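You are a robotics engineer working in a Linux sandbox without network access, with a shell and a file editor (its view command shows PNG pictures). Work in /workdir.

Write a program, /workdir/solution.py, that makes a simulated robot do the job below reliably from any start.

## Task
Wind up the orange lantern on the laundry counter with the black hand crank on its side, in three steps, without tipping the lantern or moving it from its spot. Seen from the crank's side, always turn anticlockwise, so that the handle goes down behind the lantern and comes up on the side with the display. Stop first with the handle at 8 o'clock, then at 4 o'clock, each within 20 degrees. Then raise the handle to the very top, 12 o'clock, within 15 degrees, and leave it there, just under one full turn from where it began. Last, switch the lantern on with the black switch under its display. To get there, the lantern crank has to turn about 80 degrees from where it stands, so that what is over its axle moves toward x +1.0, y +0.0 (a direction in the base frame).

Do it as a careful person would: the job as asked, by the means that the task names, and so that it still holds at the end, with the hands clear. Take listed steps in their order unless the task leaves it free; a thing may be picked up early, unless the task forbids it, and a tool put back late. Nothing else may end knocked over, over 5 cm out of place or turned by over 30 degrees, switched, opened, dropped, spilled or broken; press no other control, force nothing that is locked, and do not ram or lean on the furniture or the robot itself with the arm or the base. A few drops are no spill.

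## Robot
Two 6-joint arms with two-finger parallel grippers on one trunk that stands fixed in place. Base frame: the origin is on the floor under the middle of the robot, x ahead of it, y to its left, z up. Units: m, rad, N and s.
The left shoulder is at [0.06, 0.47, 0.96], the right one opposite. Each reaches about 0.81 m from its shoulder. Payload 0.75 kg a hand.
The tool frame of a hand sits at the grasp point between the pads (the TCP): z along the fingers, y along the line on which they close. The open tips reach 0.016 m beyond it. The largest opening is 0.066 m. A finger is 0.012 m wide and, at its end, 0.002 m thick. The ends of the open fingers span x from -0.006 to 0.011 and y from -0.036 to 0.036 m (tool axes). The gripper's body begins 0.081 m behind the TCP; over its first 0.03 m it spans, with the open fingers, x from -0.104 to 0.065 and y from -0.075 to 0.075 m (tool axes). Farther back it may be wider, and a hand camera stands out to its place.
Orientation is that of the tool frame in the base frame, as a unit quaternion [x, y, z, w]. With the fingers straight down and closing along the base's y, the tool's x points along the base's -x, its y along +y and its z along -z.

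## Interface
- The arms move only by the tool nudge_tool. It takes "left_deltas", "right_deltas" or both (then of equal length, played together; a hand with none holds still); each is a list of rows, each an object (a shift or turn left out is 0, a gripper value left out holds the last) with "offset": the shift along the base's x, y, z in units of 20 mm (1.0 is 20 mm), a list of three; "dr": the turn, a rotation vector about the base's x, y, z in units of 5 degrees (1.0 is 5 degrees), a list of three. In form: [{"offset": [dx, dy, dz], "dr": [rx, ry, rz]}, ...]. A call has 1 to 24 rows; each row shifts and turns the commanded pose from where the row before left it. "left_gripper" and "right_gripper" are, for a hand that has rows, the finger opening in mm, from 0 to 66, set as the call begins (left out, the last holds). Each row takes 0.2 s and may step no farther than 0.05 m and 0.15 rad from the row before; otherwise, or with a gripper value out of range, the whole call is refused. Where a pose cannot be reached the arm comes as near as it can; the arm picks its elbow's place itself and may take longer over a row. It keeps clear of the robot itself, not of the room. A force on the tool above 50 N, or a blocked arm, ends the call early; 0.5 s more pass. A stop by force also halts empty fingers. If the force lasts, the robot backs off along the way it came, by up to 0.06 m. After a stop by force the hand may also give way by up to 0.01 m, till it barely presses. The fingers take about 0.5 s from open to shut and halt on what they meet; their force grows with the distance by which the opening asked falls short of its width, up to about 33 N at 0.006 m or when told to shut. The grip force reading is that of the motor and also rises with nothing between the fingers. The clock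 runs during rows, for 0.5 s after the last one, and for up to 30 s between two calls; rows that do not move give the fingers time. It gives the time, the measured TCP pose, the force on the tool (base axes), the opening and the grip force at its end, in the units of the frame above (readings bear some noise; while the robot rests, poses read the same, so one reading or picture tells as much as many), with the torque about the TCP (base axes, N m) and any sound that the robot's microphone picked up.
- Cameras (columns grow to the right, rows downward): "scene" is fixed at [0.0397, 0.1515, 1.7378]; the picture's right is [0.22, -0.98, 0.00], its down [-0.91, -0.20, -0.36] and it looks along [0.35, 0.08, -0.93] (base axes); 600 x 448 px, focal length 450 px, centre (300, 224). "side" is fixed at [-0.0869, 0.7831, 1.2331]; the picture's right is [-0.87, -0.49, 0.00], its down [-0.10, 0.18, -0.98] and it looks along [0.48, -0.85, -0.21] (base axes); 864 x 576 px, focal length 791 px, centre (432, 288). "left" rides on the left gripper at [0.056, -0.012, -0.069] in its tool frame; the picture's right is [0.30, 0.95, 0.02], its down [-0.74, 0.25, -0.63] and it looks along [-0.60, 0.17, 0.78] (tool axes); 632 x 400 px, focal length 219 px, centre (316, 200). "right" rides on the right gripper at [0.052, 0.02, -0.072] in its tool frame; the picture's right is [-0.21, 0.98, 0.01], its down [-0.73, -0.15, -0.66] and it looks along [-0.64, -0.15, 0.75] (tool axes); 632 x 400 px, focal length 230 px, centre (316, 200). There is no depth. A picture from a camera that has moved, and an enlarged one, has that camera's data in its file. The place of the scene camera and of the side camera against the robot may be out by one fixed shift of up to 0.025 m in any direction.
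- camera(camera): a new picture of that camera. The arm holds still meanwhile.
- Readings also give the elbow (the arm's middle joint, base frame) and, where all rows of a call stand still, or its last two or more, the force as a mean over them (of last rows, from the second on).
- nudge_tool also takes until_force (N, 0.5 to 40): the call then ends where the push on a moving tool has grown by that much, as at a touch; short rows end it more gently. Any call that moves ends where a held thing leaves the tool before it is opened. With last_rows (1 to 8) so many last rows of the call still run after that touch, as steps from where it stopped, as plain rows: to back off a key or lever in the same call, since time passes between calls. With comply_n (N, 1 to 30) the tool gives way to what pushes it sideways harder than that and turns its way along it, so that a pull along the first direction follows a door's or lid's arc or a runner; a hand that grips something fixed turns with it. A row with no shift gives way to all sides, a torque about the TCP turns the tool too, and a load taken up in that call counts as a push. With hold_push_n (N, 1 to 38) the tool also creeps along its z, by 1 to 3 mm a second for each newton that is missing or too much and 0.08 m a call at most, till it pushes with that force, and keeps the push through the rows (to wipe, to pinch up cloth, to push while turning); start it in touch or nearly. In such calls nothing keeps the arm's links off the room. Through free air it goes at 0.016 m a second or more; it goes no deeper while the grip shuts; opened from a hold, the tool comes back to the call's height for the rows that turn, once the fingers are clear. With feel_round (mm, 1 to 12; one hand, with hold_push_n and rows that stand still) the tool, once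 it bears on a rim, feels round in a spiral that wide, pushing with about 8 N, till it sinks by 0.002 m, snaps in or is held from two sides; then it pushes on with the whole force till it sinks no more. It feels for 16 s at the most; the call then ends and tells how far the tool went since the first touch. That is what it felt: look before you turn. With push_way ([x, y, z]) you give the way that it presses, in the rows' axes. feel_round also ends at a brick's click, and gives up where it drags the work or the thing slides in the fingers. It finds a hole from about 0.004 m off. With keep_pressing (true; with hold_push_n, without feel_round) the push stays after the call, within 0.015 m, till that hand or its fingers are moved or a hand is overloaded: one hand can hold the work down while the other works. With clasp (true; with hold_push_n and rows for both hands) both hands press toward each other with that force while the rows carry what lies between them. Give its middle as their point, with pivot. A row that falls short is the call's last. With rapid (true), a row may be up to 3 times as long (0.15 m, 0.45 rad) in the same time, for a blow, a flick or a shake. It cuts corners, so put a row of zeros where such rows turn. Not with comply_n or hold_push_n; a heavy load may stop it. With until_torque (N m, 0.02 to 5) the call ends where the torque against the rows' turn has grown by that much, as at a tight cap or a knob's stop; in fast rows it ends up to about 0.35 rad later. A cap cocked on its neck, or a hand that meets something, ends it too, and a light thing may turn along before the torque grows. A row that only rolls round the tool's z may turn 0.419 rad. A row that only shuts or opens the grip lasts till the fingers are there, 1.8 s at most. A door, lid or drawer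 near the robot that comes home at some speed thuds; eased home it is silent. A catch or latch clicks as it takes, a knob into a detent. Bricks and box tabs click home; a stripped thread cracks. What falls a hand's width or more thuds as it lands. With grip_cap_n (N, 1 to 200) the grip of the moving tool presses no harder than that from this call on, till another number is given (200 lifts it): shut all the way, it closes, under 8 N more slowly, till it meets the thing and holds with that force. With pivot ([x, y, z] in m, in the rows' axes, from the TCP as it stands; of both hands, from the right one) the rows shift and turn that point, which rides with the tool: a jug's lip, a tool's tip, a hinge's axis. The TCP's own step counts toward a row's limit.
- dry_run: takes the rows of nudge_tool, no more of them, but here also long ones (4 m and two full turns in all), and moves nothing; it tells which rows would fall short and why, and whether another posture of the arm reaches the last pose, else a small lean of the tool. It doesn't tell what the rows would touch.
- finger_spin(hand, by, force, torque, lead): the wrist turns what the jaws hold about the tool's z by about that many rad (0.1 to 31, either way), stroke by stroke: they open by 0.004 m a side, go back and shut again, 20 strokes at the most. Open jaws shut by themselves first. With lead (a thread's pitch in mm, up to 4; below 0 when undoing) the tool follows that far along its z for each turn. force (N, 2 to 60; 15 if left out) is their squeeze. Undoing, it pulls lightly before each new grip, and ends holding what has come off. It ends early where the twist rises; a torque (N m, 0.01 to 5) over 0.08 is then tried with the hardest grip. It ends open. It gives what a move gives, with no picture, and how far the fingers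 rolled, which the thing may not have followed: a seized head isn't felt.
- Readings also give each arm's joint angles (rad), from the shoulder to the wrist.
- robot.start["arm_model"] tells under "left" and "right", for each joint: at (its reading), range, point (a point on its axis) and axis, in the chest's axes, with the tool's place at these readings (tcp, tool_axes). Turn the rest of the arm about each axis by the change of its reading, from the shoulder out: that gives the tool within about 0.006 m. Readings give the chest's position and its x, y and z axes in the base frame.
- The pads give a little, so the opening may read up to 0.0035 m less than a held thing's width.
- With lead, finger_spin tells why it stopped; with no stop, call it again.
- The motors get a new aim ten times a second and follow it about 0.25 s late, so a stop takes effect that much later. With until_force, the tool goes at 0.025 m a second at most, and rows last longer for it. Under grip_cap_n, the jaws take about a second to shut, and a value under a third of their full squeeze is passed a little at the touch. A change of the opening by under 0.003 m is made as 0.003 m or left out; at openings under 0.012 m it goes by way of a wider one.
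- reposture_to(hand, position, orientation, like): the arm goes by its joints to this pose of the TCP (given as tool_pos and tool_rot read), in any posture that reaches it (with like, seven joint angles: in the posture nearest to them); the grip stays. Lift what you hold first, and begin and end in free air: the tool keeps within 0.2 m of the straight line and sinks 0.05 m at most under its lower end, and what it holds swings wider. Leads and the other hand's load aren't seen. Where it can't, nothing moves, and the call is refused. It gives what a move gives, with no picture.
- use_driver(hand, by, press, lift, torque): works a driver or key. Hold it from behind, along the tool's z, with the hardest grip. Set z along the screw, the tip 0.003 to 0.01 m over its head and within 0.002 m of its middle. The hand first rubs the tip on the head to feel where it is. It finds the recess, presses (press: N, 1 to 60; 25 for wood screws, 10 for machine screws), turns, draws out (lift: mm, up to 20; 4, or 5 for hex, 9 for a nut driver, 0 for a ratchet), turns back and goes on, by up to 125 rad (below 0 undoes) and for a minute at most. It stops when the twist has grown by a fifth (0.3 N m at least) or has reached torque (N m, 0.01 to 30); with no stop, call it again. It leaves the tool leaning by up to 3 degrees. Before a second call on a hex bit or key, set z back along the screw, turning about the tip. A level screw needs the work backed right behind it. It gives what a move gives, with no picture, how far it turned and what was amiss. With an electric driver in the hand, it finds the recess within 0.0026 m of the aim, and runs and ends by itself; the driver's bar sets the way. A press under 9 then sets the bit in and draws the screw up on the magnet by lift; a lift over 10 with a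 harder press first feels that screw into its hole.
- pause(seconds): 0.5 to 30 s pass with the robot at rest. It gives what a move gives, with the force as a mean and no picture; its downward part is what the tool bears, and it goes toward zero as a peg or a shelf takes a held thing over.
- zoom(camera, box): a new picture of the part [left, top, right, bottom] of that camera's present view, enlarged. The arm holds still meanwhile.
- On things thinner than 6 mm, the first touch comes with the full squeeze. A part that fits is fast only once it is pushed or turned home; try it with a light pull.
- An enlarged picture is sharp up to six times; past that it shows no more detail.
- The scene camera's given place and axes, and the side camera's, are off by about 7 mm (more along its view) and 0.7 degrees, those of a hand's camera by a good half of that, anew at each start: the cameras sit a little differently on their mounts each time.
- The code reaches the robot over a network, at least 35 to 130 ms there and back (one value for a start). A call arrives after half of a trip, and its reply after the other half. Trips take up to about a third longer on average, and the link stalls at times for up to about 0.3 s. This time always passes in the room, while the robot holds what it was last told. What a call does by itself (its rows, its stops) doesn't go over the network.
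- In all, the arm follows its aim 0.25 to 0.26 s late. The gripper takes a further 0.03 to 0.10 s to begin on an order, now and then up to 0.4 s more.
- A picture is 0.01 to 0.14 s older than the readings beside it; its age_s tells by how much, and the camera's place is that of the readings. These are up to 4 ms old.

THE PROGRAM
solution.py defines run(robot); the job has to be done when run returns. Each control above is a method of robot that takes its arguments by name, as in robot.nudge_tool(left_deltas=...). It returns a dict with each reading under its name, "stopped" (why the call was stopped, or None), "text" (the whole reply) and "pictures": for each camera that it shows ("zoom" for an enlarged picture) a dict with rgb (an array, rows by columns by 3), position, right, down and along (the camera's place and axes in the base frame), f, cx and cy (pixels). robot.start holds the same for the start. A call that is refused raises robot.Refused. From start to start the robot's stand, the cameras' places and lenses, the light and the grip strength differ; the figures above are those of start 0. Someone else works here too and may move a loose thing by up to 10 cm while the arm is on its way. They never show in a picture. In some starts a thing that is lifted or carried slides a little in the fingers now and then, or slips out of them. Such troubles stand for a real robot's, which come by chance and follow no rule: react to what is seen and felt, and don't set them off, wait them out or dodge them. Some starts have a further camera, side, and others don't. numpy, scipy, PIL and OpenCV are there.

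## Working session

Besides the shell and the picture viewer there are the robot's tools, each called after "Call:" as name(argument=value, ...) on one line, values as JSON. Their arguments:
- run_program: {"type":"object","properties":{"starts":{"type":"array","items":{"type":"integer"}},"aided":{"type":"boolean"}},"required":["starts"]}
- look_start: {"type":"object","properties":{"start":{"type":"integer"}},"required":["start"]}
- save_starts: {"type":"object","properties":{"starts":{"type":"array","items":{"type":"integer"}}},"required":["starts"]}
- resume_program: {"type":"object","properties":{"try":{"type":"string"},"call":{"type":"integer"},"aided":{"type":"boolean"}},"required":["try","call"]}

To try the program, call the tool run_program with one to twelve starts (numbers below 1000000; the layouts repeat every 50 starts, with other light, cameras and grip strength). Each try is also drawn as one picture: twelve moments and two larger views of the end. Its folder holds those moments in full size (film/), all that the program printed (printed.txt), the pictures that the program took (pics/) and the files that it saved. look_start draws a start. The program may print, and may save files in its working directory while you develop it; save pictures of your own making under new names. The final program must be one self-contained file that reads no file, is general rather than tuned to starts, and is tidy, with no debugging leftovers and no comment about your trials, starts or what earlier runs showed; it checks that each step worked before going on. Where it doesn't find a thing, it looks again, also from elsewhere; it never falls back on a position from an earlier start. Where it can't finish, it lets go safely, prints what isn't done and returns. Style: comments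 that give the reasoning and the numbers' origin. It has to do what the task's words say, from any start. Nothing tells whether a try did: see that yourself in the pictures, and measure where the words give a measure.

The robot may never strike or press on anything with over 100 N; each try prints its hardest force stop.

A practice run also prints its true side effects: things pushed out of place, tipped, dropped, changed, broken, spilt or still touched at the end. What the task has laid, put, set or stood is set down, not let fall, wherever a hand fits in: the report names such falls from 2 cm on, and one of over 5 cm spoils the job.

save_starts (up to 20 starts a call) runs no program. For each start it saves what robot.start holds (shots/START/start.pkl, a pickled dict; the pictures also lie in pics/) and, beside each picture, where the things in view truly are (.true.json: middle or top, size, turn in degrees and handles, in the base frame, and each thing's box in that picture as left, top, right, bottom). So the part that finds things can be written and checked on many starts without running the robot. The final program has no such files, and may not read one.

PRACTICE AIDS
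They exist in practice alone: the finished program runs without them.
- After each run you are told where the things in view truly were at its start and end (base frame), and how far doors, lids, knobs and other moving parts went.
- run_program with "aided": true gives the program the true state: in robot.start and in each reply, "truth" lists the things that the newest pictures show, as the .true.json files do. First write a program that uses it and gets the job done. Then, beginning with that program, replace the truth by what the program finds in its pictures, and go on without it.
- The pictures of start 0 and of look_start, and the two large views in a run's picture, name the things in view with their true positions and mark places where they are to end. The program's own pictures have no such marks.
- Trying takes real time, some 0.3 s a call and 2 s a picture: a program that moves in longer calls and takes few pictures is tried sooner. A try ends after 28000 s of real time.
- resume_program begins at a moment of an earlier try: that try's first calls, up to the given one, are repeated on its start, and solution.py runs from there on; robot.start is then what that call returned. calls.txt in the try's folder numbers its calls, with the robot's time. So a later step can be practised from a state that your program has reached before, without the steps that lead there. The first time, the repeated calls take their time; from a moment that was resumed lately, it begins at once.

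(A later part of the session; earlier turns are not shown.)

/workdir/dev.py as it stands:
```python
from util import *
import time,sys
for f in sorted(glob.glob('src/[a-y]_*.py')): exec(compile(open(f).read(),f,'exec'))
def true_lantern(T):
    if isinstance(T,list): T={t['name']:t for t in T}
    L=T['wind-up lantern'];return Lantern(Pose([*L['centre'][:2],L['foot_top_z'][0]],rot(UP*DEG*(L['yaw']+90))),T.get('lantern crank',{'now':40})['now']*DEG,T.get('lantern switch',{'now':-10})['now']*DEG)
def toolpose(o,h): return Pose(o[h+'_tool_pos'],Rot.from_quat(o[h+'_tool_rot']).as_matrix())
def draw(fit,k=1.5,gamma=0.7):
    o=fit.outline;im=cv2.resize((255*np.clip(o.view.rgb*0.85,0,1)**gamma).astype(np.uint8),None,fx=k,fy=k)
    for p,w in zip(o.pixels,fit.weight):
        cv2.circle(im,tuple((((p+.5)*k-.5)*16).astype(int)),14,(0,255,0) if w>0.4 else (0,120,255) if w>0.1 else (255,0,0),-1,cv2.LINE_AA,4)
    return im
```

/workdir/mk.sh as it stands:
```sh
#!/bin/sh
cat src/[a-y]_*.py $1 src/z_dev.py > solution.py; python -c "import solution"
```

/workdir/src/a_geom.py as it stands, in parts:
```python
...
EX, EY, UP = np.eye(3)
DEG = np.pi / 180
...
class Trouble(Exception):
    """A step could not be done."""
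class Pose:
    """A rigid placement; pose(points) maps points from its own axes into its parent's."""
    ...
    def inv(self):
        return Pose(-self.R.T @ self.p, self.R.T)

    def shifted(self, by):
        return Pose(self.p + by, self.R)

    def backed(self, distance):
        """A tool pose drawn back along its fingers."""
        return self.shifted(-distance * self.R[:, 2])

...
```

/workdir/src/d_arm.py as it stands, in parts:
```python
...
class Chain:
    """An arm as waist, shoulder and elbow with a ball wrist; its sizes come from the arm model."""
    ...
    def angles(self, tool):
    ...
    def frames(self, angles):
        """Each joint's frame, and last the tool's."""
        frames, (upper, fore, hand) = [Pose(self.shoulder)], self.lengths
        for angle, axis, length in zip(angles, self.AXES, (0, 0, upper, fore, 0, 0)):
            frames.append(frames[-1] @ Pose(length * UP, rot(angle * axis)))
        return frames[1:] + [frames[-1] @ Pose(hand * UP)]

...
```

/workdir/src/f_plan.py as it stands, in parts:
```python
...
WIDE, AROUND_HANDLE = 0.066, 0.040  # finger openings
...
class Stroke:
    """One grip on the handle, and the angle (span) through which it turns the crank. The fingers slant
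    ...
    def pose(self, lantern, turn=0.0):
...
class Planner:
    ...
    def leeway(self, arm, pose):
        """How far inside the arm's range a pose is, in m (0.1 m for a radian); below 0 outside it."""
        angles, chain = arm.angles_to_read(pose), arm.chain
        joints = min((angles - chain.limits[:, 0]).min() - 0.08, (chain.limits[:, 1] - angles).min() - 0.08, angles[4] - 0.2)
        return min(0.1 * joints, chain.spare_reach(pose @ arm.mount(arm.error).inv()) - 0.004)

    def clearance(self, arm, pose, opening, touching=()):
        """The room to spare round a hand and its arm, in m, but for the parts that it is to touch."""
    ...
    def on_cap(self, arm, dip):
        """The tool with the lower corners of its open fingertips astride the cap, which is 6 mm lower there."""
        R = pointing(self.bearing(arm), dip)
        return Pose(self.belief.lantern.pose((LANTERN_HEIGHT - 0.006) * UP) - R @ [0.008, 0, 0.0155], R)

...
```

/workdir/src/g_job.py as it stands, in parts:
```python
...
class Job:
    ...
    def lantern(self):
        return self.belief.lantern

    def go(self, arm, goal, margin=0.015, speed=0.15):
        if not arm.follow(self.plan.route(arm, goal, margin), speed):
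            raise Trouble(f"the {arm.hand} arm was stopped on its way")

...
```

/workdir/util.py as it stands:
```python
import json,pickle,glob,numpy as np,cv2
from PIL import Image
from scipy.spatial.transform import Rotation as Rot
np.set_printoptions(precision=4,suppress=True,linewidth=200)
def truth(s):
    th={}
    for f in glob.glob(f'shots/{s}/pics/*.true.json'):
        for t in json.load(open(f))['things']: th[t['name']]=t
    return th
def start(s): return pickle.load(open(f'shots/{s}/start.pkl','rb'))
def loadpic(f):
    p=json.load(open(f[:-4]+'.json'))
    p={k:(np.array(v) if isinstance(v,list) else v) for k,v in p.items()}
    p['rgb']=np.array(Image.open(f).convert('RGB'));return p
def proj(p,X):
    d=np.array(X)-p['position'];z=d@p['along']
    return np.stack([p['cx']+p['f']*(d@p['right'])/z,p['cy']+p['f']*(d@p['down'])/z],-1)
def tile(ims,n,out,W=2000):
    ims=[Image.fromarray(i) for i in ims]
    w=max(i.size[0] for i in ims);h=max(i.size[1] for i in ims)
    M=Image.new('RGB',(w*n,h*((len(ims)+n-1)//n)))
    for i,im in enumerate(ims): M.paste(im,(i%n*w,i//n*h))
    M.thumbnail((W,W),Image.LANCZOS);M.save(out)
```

```bash
cd /workdir && cat > f2.py <<'E'
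from dev import *
np.set_printoptions(precision=2,floatmode='fixed')
st=start(3);C=Chain(st,'left',toolpose(st,'left'))
def jac(q):
    F=C.frames(q);W=np.array([f.R@a for f,a in zip(F,C.AXES)]);return np.vstack([np.cross(W,F[-1].p-np.array([f.p for f in F[:6]])).T,W.T])
D=[]
for run in ('014_start3','016_start3'):
  L=[e for e in pickle.load(open(f'runs/{run}/log.pkl','rb')) if 'o' in e and e['hand']=='left'];q0=np.zeros(6)
  for e in L:
    o=e['o'];q=C.angles(toolpose(o,'left'));D.append(dict(run=run,t=o['time_s'],q=q,dq=q-q0,s=2*e['way']-1,F=np.array(o['left_contact_force']),T=np.array(o['left_ft_torque']),d=C.angles(Pose(*e['cmd']))-q,free=o['left_opening']>.03,A=np.linalg.inv(jac(q)).T,qq=np.array(o['left_joint angles'])[[0,1,3,4,5,6]]));q0=q
S=[d for d in D if d['free'] and (d['dq'][:3]*d['s'][:3]>.015).all()]
M=np.vstack([-d['A'][:3]*d['s'] for d in S]);y=np.hstack([d['F'] for d in S]);f=np.linalg.lstsq(M,y)[0];print(len(S),f,(M@f-y).std())
for d in S: print(d['t'],d['s'],d['F'],d['F']+d['A'][:3]@(f*d['s']),d['T'],-d['A'][3:]@(f*d['s']),(d['q']-d['qq'])*1000)
for d in D:
    if not d['free'] and abs(d['dq']).max()>.06: print(d['run'][:3],d['t'],'on handle',(-(d['F']+d['A'][:3]@(f*d['s']))).round(0),-d['T'])
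E
python f2.py
```

```text
25 [ 0.75  2.48  1.91  0.01 -0.20 -0.08] 1.6697835157503222
35.7 [ 1  1  1 -1 -1  1] [ 1.90 -1.40  5.80] [ 2.50  0.97 -0.64] [-0.04  0.17 -0.41] [1.28 0.18 0.39] [ -791.38   195.39  -195.80 -2603.36     2.43  4986.24]
41.3 [-1  1 -1 -1 -1  1] [-13.30   8.30   1.80] [0.02 0.30 0.98] [-0.06  0.14 -0.48] [-0.63 -1.43  1.74] [ -882.80   196.91  -195.43 -2777.32     2.90  5100.17]
71.0 [-1 -1  1  1 -1  1] [18.60 -4.50 -2.90] [ 3.59 -0.70 -0.29] [-0.09  0.17 -0.41] [ 0.01  1.44 -2.17] [ -685.06   196.28  -195.83 -2398.66     1.27  4667.53]
72.9 [-1  1 -1 -1 -1  1] [-15.50   7.30   1.40] [-0.77  0.07 -0.04] [ 0.01  0.19 -0.43] [-0.56 -1.78  2.21] [ -734.53   197.41  -197.96 -2435.85     1.92  4678.11]
76.1 [-1  1 -1 -1 -1  1] [-15.10   8.00   1.90] [-0.56  0.32 -0.06] [-0.12  0.18 -0.34] [-0.53 -1.74  2.16] [ -797.20   196.39  -196.58 -2500.14     0.97  4712.77]
97.9 [-1 -1  1 -1 -1  1] [15.60 -4.10 -5.20] [ 1.57 -0.37 -1.40] [-0.15  0.13 -0.40] [-0.16  1.15 -1.99] [ -738.78   197.44  -197.92 -2825.98     1.89  5347.74]
99.8 [-1  1 -1 -1 -1  1] [-12.20   8.40   2.90] [1.17 1.29 0.01] [-0.18  0.11 -0.45] [-0.18 -1.37  1.96] [ -774.52   196.61  -195.97 -2932.66    -0.27  5422.10]
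102.6 [-1  1 -1 -1 -1  1] [-13.60   7.90   3.30] [-0.34  0.39 -0.10] [-0.18  0.15 -0.39] [-0.15 -1.36  1.92] [ -834.15   195.88  -194.60 -2980.05     0.75  5430.10]
123.2 [-1 -1  1 -1 -1  1] [17.30 -6.00 -5.20] [ 3.15 -2.02 -1.81] [-0.10  0.21 -0.40] [-0.02  1.48 -2.07] [ -767.94   195.08  -193.89 -2384.52    -3.02  4393.13]
126.9 [-1  1 -1 -1 -1  1] [-14.30   8.00   3.10] [-1.14  0.13  0.12] [-0.12  0.21 -0.38] [-0.45 -1.71  2.01] [ -873.15   196.13  -196.91 -2521.49     0.07  4430.60]
147.3 [-1 -1  1 -1 -1  1] [15.40 -4.90 -4.40] [ 1.68 -0.72 -0.81] [-0.24  0.29 -0.25] [-0.01  1.42 -1.91] [ -830.29   196.36  -195.29 -2462.68     0.40  4338.87]
150.6 [-1  1 -1 -1 -1  1] [-11.30   8.70   2.20] [ 0.81  0.27 -0.94] [-0.10  0.18 -0.37] [-0.52 -1.52  1.58] [ -991.68   197.23  -196.02 -2754.67     1.62  4415.46]
172.9 [-1 -1  1  1 -1  1] [15.40 -4.00 -5.60] [ 1.57 -0.01 -2.11] [-0.23  0.25 -0.26] [-0.09  1.49 -2.15] [ -796.18   196.27  -196.10 -2346.41     0.37  3193.94]
176.3 [-1  1 -1 -1 -1  1] [-11.10   8.40   2.30] [ 1.35  0.24 -0.68] [-0.09  0.24 -0.40] [-0.47 -1.71  2.18] [ -936.15   196.74  -196.65 -2434.93     1.51  3180.77]
196.5 [-1 -1  1 -1 -1  1] [14.00 -6.50 -2.60] [ 1.18 -0.66  0.98] [-0.08  0.22 -0.40] [ 0.18  1.19 -1.50] [-1149.33   196.12  -195.97 -2724.41    -2.93  4025.05]
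198.3 [-1  1 -1 -1 -1  1] [-11.00   9.70   1.30] [-0.33  0.06 -1.02] [-0.18  0.20 -0.35] [-0.84 -1.40  1.19] [-1186.44   196.57  -195.36 -2766.61    -1.05  4035.06]
199.7 [-1  1 -1 -1 -1  1] [-9.80  9.50  2.70] [ 0.53 -0.35 -0.32] [-0.17  0.16 -0.34] [-0.76 -1.32  1.14] [-1253.83   196.47  -194.12 -2963.72    -0.41  4206.84]
35.9 [ 1  1  1 -1 -1  1] [ 2.10 -1.30  6.40] [2.64 1.07 0.01] [-0.04  0.16 -0.46] [1.26 0.18 0.38] [ -801.99   196.17  -195.49 -2564.72     0.95  4955.64]
40.7 [-1  1 -1 -1 -1  1] [-13.50   8.50   0.90] [-0.07  0.60  0.12] [-0.07  0.16 -0.42] [-0.64 -1.46  1.76] [ -865.03   194.88  -195.03 -2739.20    -0.66  5069.76]
63.8 [-1 -1  1  1 -1  1] [ 29.90 -10.60   0.00] [ 3.92 -2.17 -1.36] [-0.02  0.38 -0.29] [ 1.32  3.49 -3.64] [ -716.81   195.79  -193.58 -1512.12     0.17  2877.00]
78.5 [ 1  1 -1 -1  1 -1] [-32.20  11.50  -2.90] [ 7.07 -2.06  0.04] [ 0.03 -0.36  0.33] [-2.01 -4.51  6.09] [ -719.68   196.46  -193.05 -1725.59    -1.25  2302.13]
90.5 [-1  1 -1 -1 -1  1] [-8.50  5.50  3.10] [ 6.44 -1.70  1.27] [-0.05  0.22 -0.44] [-0.44 -1.74  2.42] [ -726.65   195.92  -195.43 -2480.77    -1.57  4948.31]
91.9 [-1  1 -1 -1 -1 -1] [-16.00   8.60   2.20] [-1.34  1.12 -0.48] [-0.12  0.13 -0.33] [-0.23 -1.53  2.43] [ -791.93   196.38  -197.59 -2498.81     2.38  4930.07]
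112.8 [-1 -1  1 -1 -1  1] [16.50 -4.70 -5.40] [ 2.40 -0.76 -1.72] [-0.13  0.17 -0.41] [-0.14  1.17 -2.06] [ -757.81   195.71  -195.31 -2790.74    -0.10  5546.09]
117.0 [-1  1 -1 -1 -1 -1] [-13.80   7.20   2.90] [-0.89 -0.31 -1.17] [ 0.03  0.05 -0.16] [ 0.13 -1.08  2.08] [ -862.37   195.46  -197.33 -2958.51     0.65  5631.81]
014 46.0 on handle [ 3.00 -4.00 -9.00] [ 0.01  0.43 -0.18]
014 47.3 on handle [ 2.00 -5.00 -9.00] [-0.02  0.41 -0.10]
014 48.5 on handle [ 1.00 -4.00 -9.00] [ 0.07  0.40 -0.18]
014 50.0 on handle [-1.00 -4.00 -9.00] [ 0.04  0.48 -0.27]
014 51.1 on handle [ -1.00  -6.00 -10.00] [-0.07  0.37 -0.24]
014 52.5 on handle [ -2.00  -5.00 -11.00] [ 0.02  0.38 -0.31]
014 53.7 on handle [ -3.00  -4.00 -12.00] [-0.03  0.42 -0.39]
014 54.9 on handle [ -4.00  -4.00 -13.00] [-0.04  0.46 -0.36]
014 56.1 on handle [ -7.00  -3.00 -14.00] [-0.12  0.30 -0.34]
014 80.2 on handle [  2.00  -1.00 -16.00] [ 0.15  0.38 -0.13]
014 81.4 on handle [  0.00  -4.00 -17.00] [ 0.10  0.30 -0.34]
014 82.6 on handle [ -1.00  -3.00 -19.00] [ 0.22  0.27 -0.47]
014 83.8 on handle [ -1.00  -5.00 -21.00] [ 0.25  0.29 -0.34]
014 85.0 on handle [ -4.00  -5.00 -25.00] [-0.00  0.39 -0.23]
014 86.2 on handle [ -5.00  -4.00 -24.00] [-0.20  0.39 -0.29]
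014 107.1 on handle [ -1.00  -1.00 -24.00] [ 0.06  0.30 -0.16]
014 108.3 on handle [ -4.00   0.00 -22.00] [ 0.14  0.29 -0.50]
014 109.5 on handle [ -9.00   1.00 -15.00] [ 0.15  0.31 -0.66]
014 110.7 on handle [-10.00   1.00  -9.00] [ 0.13  0.35 -0.67]
014 112.0 on handle [-5.00 -1.00 -1.00] [ 0.02  0.50 -0.68]
014 113.2 on handle [-3.00 -0.00  4.00] [ 0.02  0.87 -0.73]
014 132.3 on handle [-7.00  0.00 -2.00] [-0.02  0.69 -0.56]
014 133.6 on handle [-5.00 -0.00  4.00] [-0.00  0.79 -0.78]
014 134.9 on handle [-6.00 -0.00  4.00] [ 0.18  0.88 -0.97]
014 136.1 on handle [-1.00 -2.00  7.00] [ 0.04  0.87 -1.05]
014 137.3 on handle [-3.00 -1.00  6.00] [-0.44  0.85 -0.78]
014 157.6 on handle [-8.00  3.00  3.00] [-0.14  0.58 -0.72]
014 158.8 on handle [-6.00  3.00  4.00] [ 0.05  0.75 -0.84]
014 160.0 on handle [-3.00  2.00  6.00] [-0.37  0.72 -0.75]
014 161.2 on handle [ 2.00 -0.00 16.00] [-0.03  0.68 -0.77]
014 162.4 on handle [ 2.00 -1.00 17.00] [-0.38  0.73 -0.39]
014 163.7 on handle [ 4.00 -1.00 17.00] [-0.40  0.62 -0.31]
014 179.9 on handle [ 0.00  1.00 13.00] [-0.34  0.46 -0.57]
014 181.1 on handle [ 1.00 -0.00 15.00] [-0.45  0.52 -0.20]
014 203.6 on handle [ 3.00 -1.00 16.00] [-0.29  0.22 -0.51]
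014 204.8 on handle [ 2.00  0.00 18.00] [-0.17  0.17 -0.35]
014 206.1 on handle [ 5.00 -0.00 17.00] [-0.10  0.26 -0.32]
014 207.3 on handle [ 7.00 -2.00 15.00] [-0.24  0.48 -0.16]
014 208.5 on handle [ 8.00 -3.00 12.00] [-0.37  0.61 -0.07]
014 209.7 on handle [ 9.00 -6.00 10.00] [-0.46  0.61 -0.06]
014 210.9 on handle [ 8.00 -3.00 10.00] [-0.41  0.69 -0.06]
014 212.1 on handle [ 8.00 -5.00  8.00] [-0.46  0.68 -0.02]
014 213.4 on handle [ 7.00 -4.00  9.00] [-0.45  0.52 -0.10]
014 214.7 on handle [ 7.00 -4.00  6.00] [-0.58  0.62 -0.10]
014 215.9 on handle [ 7.00 -4.00  5.00] [-0.42  0.52 -0.08]
016 45.4 on handle [ 2.00 -2.00 -9.00] [ 0.07  0.35 -0.24]
016 46.6 on handle [ -0.00  -3.00 -10.00] [-0.14  0.50 -0.24]
016 47.9 on handle [ -3.00  -2.00 -11.00] [-0.14  0.51 -0.38]
016 49.1 on handle [ -4.00  -1.00 -11.00] [-0.14  0.52 -0.36]
016 50.3 on handle [ -5.00  -1.00 -11.00] [-0.12  0.50 -0.33]
016 51.5 on handle [ -8.00  -0.00 -11.00] [-0.14  0.42 -0.30]
016 52.7 on handle [ -8.00  -1.00 -12.00] [-0.17  0.39 -0.33]
016 53.9 on handle [ -9.00   0.00 -13.00] [-0.18  0.43 -0.41]
016 55.1 on handle [-12.00   2.00 -11.00] [-0.27  0.41 -0.43]
016 72.5 on handle [ -6.00  -2.00 -15.00] [ 0.06  0.48 -0.16]
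016 73.7 on handle [-11.00  -0.00 -17.00] [ 0.06  0.35 -0.20]
016 95.9 on handle [ -1.00  -3.00 -12.00] [ 0.12  0.43 -0.34]
016 97.4 on handle [ -5.00  -1.00 -11.00] [ 0.11  0.41 -0.50]
016 98.6 on handle [ -6.00  -1.00 -10.00] [ 0.16  0.53 -0.45]
016 99.8 on handle [-6.00  1.00 -8.00] [ 0.13  0.47 -0.48]
016 101.0 on handle [-6.00  1.00 -8.00] [-0.10  0.52 -0.40]
016 120.8 on handle [-5.00  0.00 -9.00] [ 0.08  0.51 -0.50]
016 122.1 on handle [-5.00  2.00 -6.00] [ 0.10  0.54 -0.42]
016 123.3 on handle [-2.00  1.00 -2.00] [ 0.14  0.61 -0.43]
016 124.5 on handle [ 1.00 -1.00  2.00] [ 0.11  0.57 -0.41]
```

```bash
cd /workdir && python - <<'E'
import pickle,numpy as np
np.set_printoptions(precision=1,suppress=True)
for run,a,b in(('016_start3',17,50),('015_start3',15,50),('014_start3',20,222)):
  L=[e for e in pickle.load(open(f'/workdir/runs/{run}/log.pkl','rb')) if 'o' in e];last=np.zeros(3)
  for e in L:
    o=e['o']
    if a<o['time_s']<b and (e['hand']=='right' or np.linalg.norm(o['right_contact_force']-last)>6): last=np.array(o['right_contact_force']);print(run[:3],o['time_s'],e['hand'][0],o['right_contact_force'],o['right_ft_torque'],o['right_joint angles'])
print([(e['o']['left_opening'],e['o']['left_finger_force']) for e in L if e['o']['left_opening']<.03][:28])
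E
```

```text
016 17.6 r [-14.6, -21.0, -8.1] [-0.2, 0.25, 0.03] [0.946, 0.565, 0.0, 0.761, -0.019, 0.897, -0.037]
016 19.4 r [3.9, 5.5, 8.6] [-0.37, 0.14, -0.03] [0.946, 0.592, 0.0, 0.78, -0.014, 0.864, -0.037]
016 20.4 r [-18.3, -25.7, -13.9] [0.32, -0.15, 0.01] [0.948, 0.595, 0.0, 0.764, -0.023, 0.867, -0.021]
016 21.2 r [17.3, 23.4, 14.2] [-0.28, 0.0, -0.02] [0.948, 0.586, 0.0, 0.808, -0.021, 0.827, -0.031]
016 22.8 r [7.9, 10.0, 22.4] [0.22, -0.3, -0.01] [0.948, 0.585, 0.0, 0.812, -0.019, 0.826, -0.031]
016 24.2 r [7.1, 8.2, 36.7] [0.09, -0.18, 0.01] [0.948, 0.583, 0.0, 0.815, -0.019, 0.82, -0.033]
016 25.3 r [6.3, 10.3, 7.4] [-0.28, 0.14, -0.04] [0.946, 0.583, 0.0, 0.817, -0.016, 0.813, -0.035]
016 45.4 l [-8.4, -12.3, -8.6] [0.22, -0.21, -0.03] [0.944, 0.583, 0.0, 0.815, -0.023, 0.817, -0.037]
015 17.8 r [-17.7, -25.1, -11.0] [-0.04, 0.14, 0.03] [0.948, 0.579, 0.0, 0.756, -0.024, 0.853, -0.03]
015 19.3 r [16.7, 24.6, 9.9] [-0.33, 0.16, -0.06] [0.946, 0.578, 0.0, 0.808, -0.007, 0.806, -0.04]
015 20.7 r [15.7, 22.1, 13.3] [-0.16, 0.23, -0.01] [0.946, 0.546, 0.0, 0.899, -0.017, 0.738, -0.031]
015 22.3 r [4.0, 5.4, 14.9] [0.29, -0.36, -0.04] [0.948, 0.543, 0.0, 0.908, -0.021, 0.73, -0.03]
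015 23.9 r [-7.7, -10.8, 17.5] [0.48, -0.31, 0.0] [0.948, 0.543, 0.0, 0.906, -0.021, 0.735, -0.03]
015 25.1 r [-2.3, -4.1, 30.1] [0.18, -0.05, 0.0] [0.948, 0.541, 0.0, 0.906, -0.021, 0.735, -0.031]
015 26.3 r [-1.6, -3.5, 36.9] [0.35, -0.17, 0.02] [0.948, 0.541, 0.0, 0.906, -0.026, 0.735, -0.023]
015 27.3 r [-15.1, -22.9, 32.0] [0.82, -0.53, -0.04] [0.948, 0.541, 0.0, 0.906, -0.026, 0.735, -0.021]
014 20.7 r [17.4, 24.3, 9.9] [-0.37, 0.15, 0.0] [0.948, 0.572, 0.0, 0.805, -0.019, 0.813, -0.028]
014 24.3 r [12.6, 17.6, 30.0] [-0.25, -0.11, 0.01] [0.948, 0.461, 0.0, 1.098, -0.026, 0.497, -0.035]
014 25.8 l [14.1, 20.2, 35.3] [-0.28, -0.09, 0.02] [0.948, 0.456, 0.0, 1.119, -0.026, 0.466, -0.033]
014 110.7 l [10.9, 15.0, 32.9] [-0.08, -0.2, -0.04] [0.948, 0.449, 0.0, 1.138, -0.03, 0.438, -0.028]
014 123.2 l [6.4, 7.8, 29.1] [0.07, -0.36, 0.03] [0.948, 0.445, 0.0, 1.141, -0.03, 0.436, -0.028]
014 157.6 l [-1.4, 2.5, 28.6] [0.04, 0.04, 0.01] [0.955, 0.442, 0.0, 1.147, -0.023, 0.438, -0.009]
014 208.5 l [1.9, -2.5, 25.7] [0.24, 0.45, -0.03] [0.941, 0.438, 0.0, 1.15, -0.033, 0.431, 0.016]
[(0.0164, 26.4), (0.016, 26.1), (0.016, 25.9), (0.016, 25.9), (0.016, 26.2), (0.0159, 25.8), (0.0155, 25.9), (0.0155, 25.6), (0.0153, 25.7), (0.015, 25.5), (0.015, 25.2), (0.0163, 25.7), (0.0164, 26.1), (0.0159, 25.6), (0.0153, 26.3), (0.015, 25.6), (0.0146, 26.0), (0.014, 26.7), (0.014, 25.9), (0.0164, 26.3), (0.0163, 26.4), (0.0161, 26.0), (0.0153, 26.0), (0.0146, 25.9), (0.014, 26.2), (0.014, 25.9), (0.0137, 26.6), (0.0166, 26.1)]
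```

```bash
cd /workdir && cat > e3.py <<'E'

def hold(self):
    rng=np.random.default_rng(1)
    for arm,n in ((self.worker,45),(self.holder,22)):
        home=arm.pose()
        for i in range(n):
            while 1:
                if arm.hand=='left':
                    self.lantern.crank=rng.uniform(0,6.28);g=Stroke(rng.uniform(30,60)*DEG,rng.uniform(-80,50)*DEG).pose(self.lantern).backed(0.05).shifted(rng.uniform(0,.05)*UP);self.lantern.crank=.7
                else: g=self.plan.on_cap(arm,rng.uniform(20,60)*DEG).backed(rng.uniform(0,.12)).shifted(0.04*UP+rng.normal(size=3)*.015)
                if self.plan.leeway(arm,g)>.004 and self.plan.clearance(arm,g,WIDE)>.02 and abs(arm.chain.angles(g)-arm.chain.angles(arm.pose())).max()<2.5: break
            try: self.go(arm,g,0.02)
            except Trouble as t: print(t)
        self.go(arm,home,.02)
    raise Trouble('x')
Job.hold=hold
E
./mk.sh e3.py
```

```text
(no output)
```

Call:
run_program(starts=[3,1,19], aided=true)

```text
start 3: the program ran to its end; ended at 253 s after 75 calls; force stops 0; side effects: none; picture: runs/017_start3/film.png
truly, at the start (base frame, m): lantern crank middle [0.478, 0.138, 0.984], turned to 40.0 degrees (shut 0.0, open 360.0); lantern switch middle [0.406, 0.079, 0.923], turned to -10.0 degrees (shut -10.0, open 10.0); wind-up lantern middle [0.455, 0.078, 0.989], turned -91.0 degrees; canvas shoe middle [0.448, -0.257, 0.915], turned 0.0 degrees; hand towel middle [0.49, 0.571, 0.939], its own corners [[0.32, 0.538, 0.822], [0.641, 0.568, 0.811], [0.652, 0.584, 0.843], [0.336, 0.586, 0.823]], 12% lying open; tea towel middle [0.63, 0.495, 1.192], its own corners [[0.487, 0.484, 1.089], [0.76, 0.486, 1.098], [0.768, 0.516, 1.09], [0.496, 0.504,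 1.1]], 12% lying open; shoe dryer button middle [0.552, -0.289, 0.898], slid to -0.0 (shut 0.0, open 0.003)
truly, at the end (base frame, m): lantern crank middle [0.478, 0.138, 0.984], turned to 40.0 degrees (shut 0.0, open 360.0); lantern switch middle [0.406, 0.079, 0.923], turned to -10.0 degrees (shut -10.0, open 10.0); wind-up lantern middle [0.455, 0.078, 0.989], turned -91.0 degrees; canvas shoe middle [0.448, -0.257, 0.915], turned 0.0 degrees; tea towel middle [0.613, 0.502, 1.191], its own corners [[0.468, 0.496, 1.088], [0.737, 0.486, 1.093], [0.75, 0.521, 1.093], [0.482, 0.514, 1.1]], 13% lying open; shoe dryer button middle [0.552, -0.289, 0.898], slid to -0.0 (shut 0.0, open 0.003); hand towel middle [0.475, 0.582, 0.939], its own corners [[0.307, 0.558, 0.82], [0.623, 0.573, 0.809], [0.638, 0.588, 0.844], [0.324, 0.601, 0.822]], 12% lying open
truly, parts that move: lantern crank turns from 0 (shut) to 360 (open) degrees: 40 at the start, 40 to 40 on the way, 40 at the end; lantern switch turns from -10 (shut) to 10 (open) degrees: -10 at the start, -10 to -10 on the way, -10 at the end; shoe dryer button slides from 0 (shut) to 3 (open) mm: -0 at the start, -0 to -0 on the way, -0 at the end
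Not done: x
{'tilt': 0, 'back': 0, 'top': 40.0, 'shift': 0, 'yaw': 0, 't': 252.8} || crank 40.0 sw -10.0 d[0 0] yaw +0 tilt 0

start 1: the program ran to its end; ended at 254 s after 75 calls; force stops 0; side effects: none; picture: runs/017_start1/film.png
truly, at the start (base frame, m): lantern crank middle [0.506, 0.106, 0.98], turned to 40.0 degrees (shut 0.0, open 360.0); lantern switch middle [0.43, 0.051, 0.919], turned to -10.0 degrees (shut -10.0, open 10.0); wind-up lantern middle [0.48, 0.047, 0.985], turned -94.0 degrees; canvas shoe middle [0.411, -0.297, 0.911], turned -8.0 degrees; hand towel middle [0.571, 0.517, 0.936], its own corners [[0.398, 0.509, 0.818], [0.72, 0.492, 0.807], [0.733, 0.507, 0.839], [0.42, 0.553, 0.819]], 12% lying open; tea towel middle [0.699, 0.421, 1.188], its own corners [[0.555, 0.431, 1.085], [0.826, 0.394, 1.094], [0.838, 0.422, 1.087], [0.567, 0.449, 1.096]], 12% lying open
truly, at the end (base frame, m): lantern crank middle [0.506, 0.106, 0.98], turned to 40.0 degrees (shut 0.0, open 360.0); lantern switch middle [0.43, 0.051, 0.919], turned to -10.0 degrees (shut -10.0, open 10.0); wind-up lantern middle [0.48, 0.047, 0.985], turned -94.0 degrees; canvas shoe middle [0.411, -0.297, 0.911], turned -8.0 degrees; tea towel middle [0.699, 0.421, 1.188], its own corners [[0.555, 0.431, 1.085], [0.826, 0.394, 1.094], [0.838, 0.422, 1.087], [0.567, 0.449, 1.096]], 12% lying open; hand towel middle [0.571, 0.517, 0.936], its own corners [[0.398, 0.509, 0.818], [0.72, 0.492, 0.807], [0.733, 0.507, 0.839], [0.42, 0.553, 0.819]], 12% lying open; shoe dryer middle [0.685, -0.248, 0.944], turned -95.0 degrees
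truly, parts that move: lantern crank turns from 0 (shut) to 360 (open) degrees: 40 at the start, 40 to 40 on the way, 40 at the end; lantern switch turns from -10 (shut) to 10 (open) degrees: -10 at the start, -10 to -10 on the way, -10 at the end
Not done: x
{'tilt': 0, 'back': 0, 'top': 40.0, 'shift': 0, 'yaw': 0, 't': 253.8} || crank 40.0 sw -10.0 d[0 0] yaw +0 tilt 0

start 19: the program ran to its end; ended at 247 s after 75 calls; force stops 0; side effects: none; picture: runs/017_start19/film.png
truly, at the start (base frame, m): lantern crank middle [0.471, 0.084, 0.994], turned to 40.0 degrees (shut 0.0, open 360.0); lantern switch middle [0.393, 0.032, 0.933], turned to -10.0 degrees (shut -10.0, open 10.0); wind-up lantern middle [0.442, 0.026, 0.999], turned -97.0 degrees; canvas shoe middle [0.383, -0.309, 0.925], turned -8.0 degrees; shoe dryer button middle [0.481, -0.356, 0.908], slid to -0.0 (shut 0.0, open 0.003); hand towel middle [0.538, 0.505, 0.95], its own corners [[0.365, 0.496, 0.832], [0.687, 0.481, 0.821], [0.7, 0.496, 0.853], [0.387, 0.541, 0.833]], 12% lying open
truly, at the end (base frame, m): lantern crank middle [0.471, 0.084, 0.994], turned to 40.0 degrees (shut 0.0, open 360.0); lantern switch middle [0.393, 0.032, 0.933], turned to -10.0 degrees (shut -10.0, open 10.0); wind-up lantern middle [0.442, 0.026, 0.999], turned -97.0 degrees; canvas shoe middle [0.383, -0.309, 0.925], turned -8.0 degrees; tea towel middle [0.667, 0.411, 1.202], its own corners [[0.523, 0.419, 1.099], [0.794, 0.384, 1.108], [0.805, 0.412, 1.101], [0.535, 0.437, 1.11]], 12% lying open; hand towel middle [0.538, 0.505, 0.95], its own corners [[0.365, 0.496, 0.832], [0.687, 0.481, 0.821], [0.7, 0.496, 0.853], [0.387, 0.541, 0.833]], 12% lying open; shoe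 dryer middle [0.657, -0.259, 0.958], turned -95.0 degrees
truly, parts that move: lantern crank turns from 0 (shut) to 360 (open) degrees: 40 at the start, 40 to 40 on the way, 40 at the end; lantern switch turns from -10 (shut) to 10 (open) degrees: -10 at the start, -10 to -10 on the way, -10 at the end; shoe dryer button slides from 0 (shut) to 3 (open) mm: -0 at the start, -0 to -0 on the way, -0 at the end; sewing drawer slides from 0 (shut) to 390 (open) mm: 69.3 at the start, 69.3 to 69.3 on the way, 69.3 at the end
Not done: x
{'tilt': 0, 'back': 0, 'top': 40.0, 'shift': 0, 'yaw': 0, 't': 246.7} || crank 40.0 sw -10.0 d[0 0] yaw +0 tilt 0
```

```bash
cd /workdir && grep -n NOTE runs/017_*/trace.txt | cut -c1-300; cat > f3.py <<'E'
from dev import *
np.set_printoptions(precision=1,floatmode='fixed')
def data(run,h):
    st=start(int(run.split('start')[1]));C=Chain(st,h,toolpose(st,h));D=[];q0=C.angles(toolpose(st,h))
    for e in pickle.load(open(f'runs/{run}/log.pkl','rb')):
        if 'o' in e and e['hand']==h:
            o=e['o'];q=C.angles(toolpose(o,h));F=C.frames(q);W=np.array([f.R@a for f,a in zip(F,C.AXES)]);J=np.vstack([np.cross(W,F[-1].p-np.array([f.p for f in F[:6]])).T,W.T])
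            V=np.array([F[1].R[:,2],F[2].R[:,2],F[6].R[:,2],F[6].R[:,0],F[1].R[:,0]])
            D.append(dict(t=o['time_s'],q=q,dq=q-q0,s=2*e['way']-1,F=np.array(o[h+'_contact_force']),T=np.array(o[h+'_ft_torque']),d=C.angles(Pose(*e['cmd']))-q,A=np.linalg.inv(J).T,G=W@np.cross(V,-UP).T,el=o[h+'_elbow'],fr=F));q0=q
    return D
if __name__=='__main__':
 for h in('left','right'):
  for run in('017_start3','017_start1','017_start19'):
    D=data(run,h);print(run,h)
    for j in range(6):
        S=[d for d in D if d['dq'][j]*d['s'][j]>.03];cols=[[],[0,1,2],[1,2],[2,3],[2,3],[3]][j]
        M=np.array([np.r_[1,d['s'][j],d['G'][j,cols]] for d in S]);y=np.array([d['d'][j] for d in S])*1000;x=np.linalg.lstsq(M,y)[0];print('  ',j+1,len(S),x,'res %.1f'%(M@x-y).std())
    S=[d for d in D if (d['dq'][:3]*d['s'][:3]>.03).all()];M=np.vstack([-d['A'][:3]*d['s'] for d in S]);y=np.hstack([d['F'] for d in S]);f=np.linalg.lstsq(M,y)[0];print('   fric',len(S),f*10,(M@f-y).std())
E
python f3.py
```

```text
runs/017_start3/trace.txt:25:NOTE None {'the left upper arm leant on something, up to 9 N': ''}
runs/017_start3/trace.txt:27:NOTE None {'the left upper arm leant on something, up to 10 N': ''}
runs/017_start3/trace.txt:30:NOTE None {'the left upper arm leant on something, up to 14 N': ''}
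runs/017_start3/trace.txt:38:NOTE None {'the left upper arm leant on something, up to 11 N': ''}
017_start3 left
   1 34 [-8.7  3.6] res 2.4
   2 39 [ 52.9  18.8 -33.0 -49.9 -20.1] res 4.9
   3 42 [-47.6   7.7  43.1  24.9] res 6.1
   4 43 [28.0 12.3 -4.2 30.6] res 14.3
   5 43 [-22.6   5.9 -24.4 -34.8] res 4.5
   6 45 [-1.3  5.1  2.6] res 15.4
   fric 25 [ 2.9 27.5 17.2  0.7  3.9 -0.7] 2.0483930845036937
017_start1 left
   1 33 [-5.0  3.9] res 2.1
   2 34 [ 54.6  17.1 -41.1 -47.6 -25.3] res 5.3
   3 40 [-32.8   5.4  36.2  21.2] res 8.4
   4 39 [22.5 14.2 17.2 47.7] res 12.9
   5 43 [-20.3   4.4 -26.4 -26.6] res 5.6
   6 45 [ 2.3  6.1 -0.2] res 14.2
   fric 20 [ 3.2 27.2 10.6  0.4  7.1  1.3] 1.769345068244098
017_start19 left
   1 33 [-7.3  3.0] res 3.0
   2 40 [ 124.3   19.5  -48.6 -118.9  -30.5] res 4.5
   3 40 [-135.6    7.1  147.8   24.4] res 7.9
   4 45 [50.8 14.1 -7.1 73.5] res 14.9
   5 42 [-29.0   5.7 -37.8 -28.1] res 5.2
   6 45 [7.3 7.0 1.3] res 15.2
   fric 26 [ 2.3 26.7 10.2 -4.4  4.4 -2.7] 3.6410437950643044
017_start3 right
   1 12 [8.5 1.4] res 1.9
   2 22 [-104.4   21.8  -26.6  105.9   -9.1] res 3.1
   3 23 [ 262.0    8.4 -280.7   34.0] res 6.7
   4 17 [ -24.6   -6.6 -353.2 -512.4] res 16.3
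   5 22 [ 154.1    3.5 -133.4  116.2] res 6.3
   6 18 [ 24.2  -2.6 498.9] res 18.6
   fric 11 [-17.0  24.4  18.5 -11.4  -2.7  20.4] 2.8213527601886232
017_start1 right
   1 17 [10.1  1.5] res 1.9
   2 19 [-137.8   21.9  -47.5  153.5  -15.9] res 3.3
   3 23 [ 397.9   11.6 -388.5    4.0] res 7.5
   4 19 [ -56.8   -0.2 -194.7 -609.8] res 20.1
   5 23 [ 189.3    6.3 -162.8  146.2] res 6.9
   6 20 [ 45.8  -5.8 800.0] res 23.8
   fric 13 [-3.5 18.8 19.4 -4.5 -1.5  8.0] 2.297052587004588
017_start19 right
   1 15 [12.6  2.6] res 1.8
   2 20 [-155.2   19.1    6.9  144.4   -5.4] res 2.5
   3 22 [ 252.2   12.3 -252.4    9.7] res 4.9
   4 17 [ -41.2   -0.7 -146.4 -429.2] res 13.4
   5 21 [ 25.0   6.3 -31.4  31.7] res 6.3
   6 17 [ 31.1  -2.7 573.1] res 16.1
   fric 13 [-9.4 25.9 16.2 -3.9  5.3 12.2] 1.685180503926718
```

```bash
cd /workdir && ls && cat mk.sh && wc -l src/* && cat src/a_geom.py src/b_shapes.py
```

```text
armx.py
c1.py
c2.py
c3.py
c4.py
c5.py
c6.py
c7.py
c8.py
c9.py
dev.py
e1.py
e2.py
e3.py
exp1.py
exp2.py
exp3.py
exp4.py
exp5.py
exp6.py
exp7.py
exp_head.py
exp_head2.py
f1.py
f2.py
f3.py
kin.py
mk.sh
mont.py
p1.py
p2.py
p3.py
pics
pp.sh
room.py
runs
shots
show.py
solution.py
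src
start0
summ.py
t.sh
util.py
v0.py
v1.py
v2.py
v3.py
v4.py
v5.py
v6.py
v7.py
v8.py
#!/bin/sh
cat src/[a-y]_*.py $1 src/z_dev.py > solution.py; python -c "import solution"
   66 src/a_geom.py
  106 src/b_shapes.py
  201 src/c_vision.py
  133 src/d_arm.py
  102 src/e_belief.py
  181 src/f_plan.py
  139 src/g_job.py
   45 src/z_dev.py
  973 total
from functools import lru_cache
from itertools import product

import cv2
import numpy as np
from scipy.linalg import block_diag
from scipy.optimize import least_squares
from scipy.spatial import ConvexHull
from scipy.spatial.distance import cdist
from scipy.spatial.transform import Rotation

EX, EY, UP = np.eye(3)
DEG = np.pi / 180

# 8, 4 and 12 o'clock as crank angles. The last is a little short of the top, where the crank's travel ends.
STOPS = 120 * DEG, 240 * DEG, 355 * DEG


def rot(vector):
    return cv2.Rodrigues(np.asarray(vector, float))[0]


def rotvec(matrix):
    return Rotation.from_matrix(matrix).as_rotvec()


def unit(v):
    return v / np.linalg.norm(v)


def variances(*deviations):
    return np.diag(np.square(np.hstack(deviations)))


class Trouble(Exception):
    """A step could not be done."""


class Pose:
    """A rigid placement; pose(points) maps points from its own axes into its parent's."""

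    def __init__(self, p=(0, 0, 0), R=np.eye(3)):
        self.p, self.R = np.array(p, float), np.array(R, float)

    def __call__(self, points):
        return np.asarray(points) @ self.R.T + self.p

    def __matmul__(self, other):
        return Pose(self(other.p), self.R @ other.R)

    def inv(self):
        return Pose(-self.R.T @ self.p, self.R.T)

    def shifted(self, by):
        return Pose(self.p + by, self.R)

    def backed(self, distance):
        """A tool pose drawn back along its fingers."""
        return self.shifted(-distance * self.R[:, 2])

    def toward(self, other, share):
        turn = rot(share * rotvec(other.R @ self.R.T))
        return Pose(self.p + share * (other.p - self.p), turn @ self.R)

    def gap(self, other):
        return np.linalg.norm(other.p - self.p), np.linalg.norm(rotvec(other.R @ self.R.T))


# ---------------------------------------------------------------- shapes

BLACK, ORANGE, PALE, ANY, HAND = range(5)


class Solid:
    """A convex part of one colour."""

    def __init__(self, colour, *points):
        hull = ConvexHull(np.vstack(points))
        self.colour, self.points = colour, hull.points[hull.vertices]
        planes = np.unique(hull.equations.round(6), axis=0)
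        self.normals, self.offsets = planes[:, :3], planes[:, 3]

    def distance(self, points):
        """A lower bound on each point's distance from the part, below 0 inside it."""
        return (points @ self.normals.T + self.offsets).max(-1)

    def entry(self, origin, rays):
        """How far along each ray the part begins, inf where the ray misses it."""
        slope = rays @ self.normals.T + 1e-12
        t = -(self.normals @ origin + self.offsets) / slope
        near, far = np.where(slope < 0, t, 0).max(1), np.where(slope > 0, t, np.inf).min(1)
        return np.where(near < far, near, np.inf)


def block(xs, ys, zs):
    return np.array([[x, y, z] for x in xs for y in ys for z in zs])


def rings(radius, heights, count=32):
    t = np.arange(count) * 2 * np.pi / count
    return np.vstack([np.c_[radius * np.cos(t), radius * np.sin(t), np.full(count, z)] for z in heights])


def roller(radius, ys):
    return rings(radius, ys, 16)[:, [0, 2, 1]]


def rounded_square(half, corner, heights):
    centres = block((corner - half, half - corner), (corner - half, half - corner), (0,))
    return np.vstack([rings(corner, heights, 16) + centre for centre in centres])


# The lantern's own axes: origin under the middle of its foot, x to its back, y out along the
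# crank's axle, z up. The sizes are measured on the lantern. The crank's angle counts from
# 12 o'clock, anticlockwise as seen from the crank's side, which is a positive turn about y.
AXLE_HEIGHT, CRANK_RADIUS, HANDLE_RADIUS, LANTERN_HEIGHT = 0.080, 0.045, 0.009, 0.222
ROCKER_PIVOT, ROCKER_THROW = np.array([-0.048, 0, 0.045]), 10 * DEG
FOOT = Solid(BLACK, rings(0.0547, (0,)), rings(0.056, (0.0013, 0.0114)), rings(0.0525, (0.0149,)))
BODY = Solid(ORANGE, rounded_square(0.045, 0.0225, (0.0149, 0.1275)), rounded_square(0.042, 0.0195, (0.1306,)))
GLOBE = Solid(PALE, rings(0.040, (0.1306, 0.200)))
CAP = Solid(ORANGE, rings(0.050, (0.200, 0.208)), rings(0.0205, (LANTERN_HEIGHT,)))
DISPLAY = Solid(PALE, block((-0.0455, -0.045), (-0.025, 0.025), (0.079, 0.101)))
LEVER = Solid(BLACK, block((-0.0074, 0.0074), (0.0475, 0.055), (-0.0074, 0.054)))
HANDLE = Solid(BLACK, np.vstack([roller(HANDLE_RADIUS, (0.055, 0.086)), roller(0.0077, (0.087,))]) + CRANK_RADIUS * UP)
CRANK = LEVER, HANDLE
ROCKER = Solid(BLACK, block((-0.0045, 0.0045), (-0.0087, 0.0087), (-0.0133, 0.0133)))

# One finger in the tool's axes, with y counted outward from its pad, measured on the gripper.
WEDGE = Solid(BLACK, block((-0.0025, 0.0083), (0, 0.0008), (0.0155,)),
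              block((-0.026, 0.022), (0.0063, 0.031), (-0.0535,)))
KNUCKLE = Solid(HAND, roller(0.0135, (0.004, 0.031)) + [0.018, 0, -0.045],
                block((-0.026, 0.023), (0.005, 0.032), (-0.068, -0.054)))


class Lantern:
    """Where the lantern stands, and the angles of its crank and its rocker switch."""

    def __init__(self, pose, crank, rocker=-ROCKER_THROW):
        self.pose, self.crank, self.rocker = pose, crank, rocker

    def changed(self, step):
        """Shifted by step[:3], turned at axle height by step[3:6], its crank by step[6]."""
        R = rot(step[3:6]) @ self.pose.R
        p = self.pose(AXLE_HEIGHT * UP) + step[:3] - AXLE_HEIGHT * R[:, 2]
        return type(self)(Pose(p, R), self.crank + step[6], self.rocker)

    def parts(self):
        crank = self.pose @ Pose(AXLE_HEIGHT * UP, rot(self.crank * EY))
        rocker = self.pose @ Pose(ROCKER_PIVOT, rot(self.rocker * EY))
        housing = [(solid, self.pose) for solid in (FOOT, BODY, GLOBE, CAP, DISPLAY)]
        return housing + [(LEVER, crank), (HANDLE, crank), (ROCKER, rocker)]


class LanternCap(Lantern):
    """The lantern's cap alone, which looks the same whichever way the lantern faces."""

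    def parts(self):
        return [(CAP, self.pose)]


class Fingers:
    """A hand's two fingers, at a tool pose and an opening."""

    def __init__(self, pose, opening):
        self.pose, self.opening = pose, opening

    def changed(self, step):
        return Fingers(self.pose.shifted(step), self.opening)

    def parts(self):
        sides = [self.pose @ Pose(side * self.opening / 2 * EY, np.diag([1, side, 1])) for side in (-1, 1)]
        return [(solid, side) for side in sides for solid in (WEDGE, KNUCKLE)]
```

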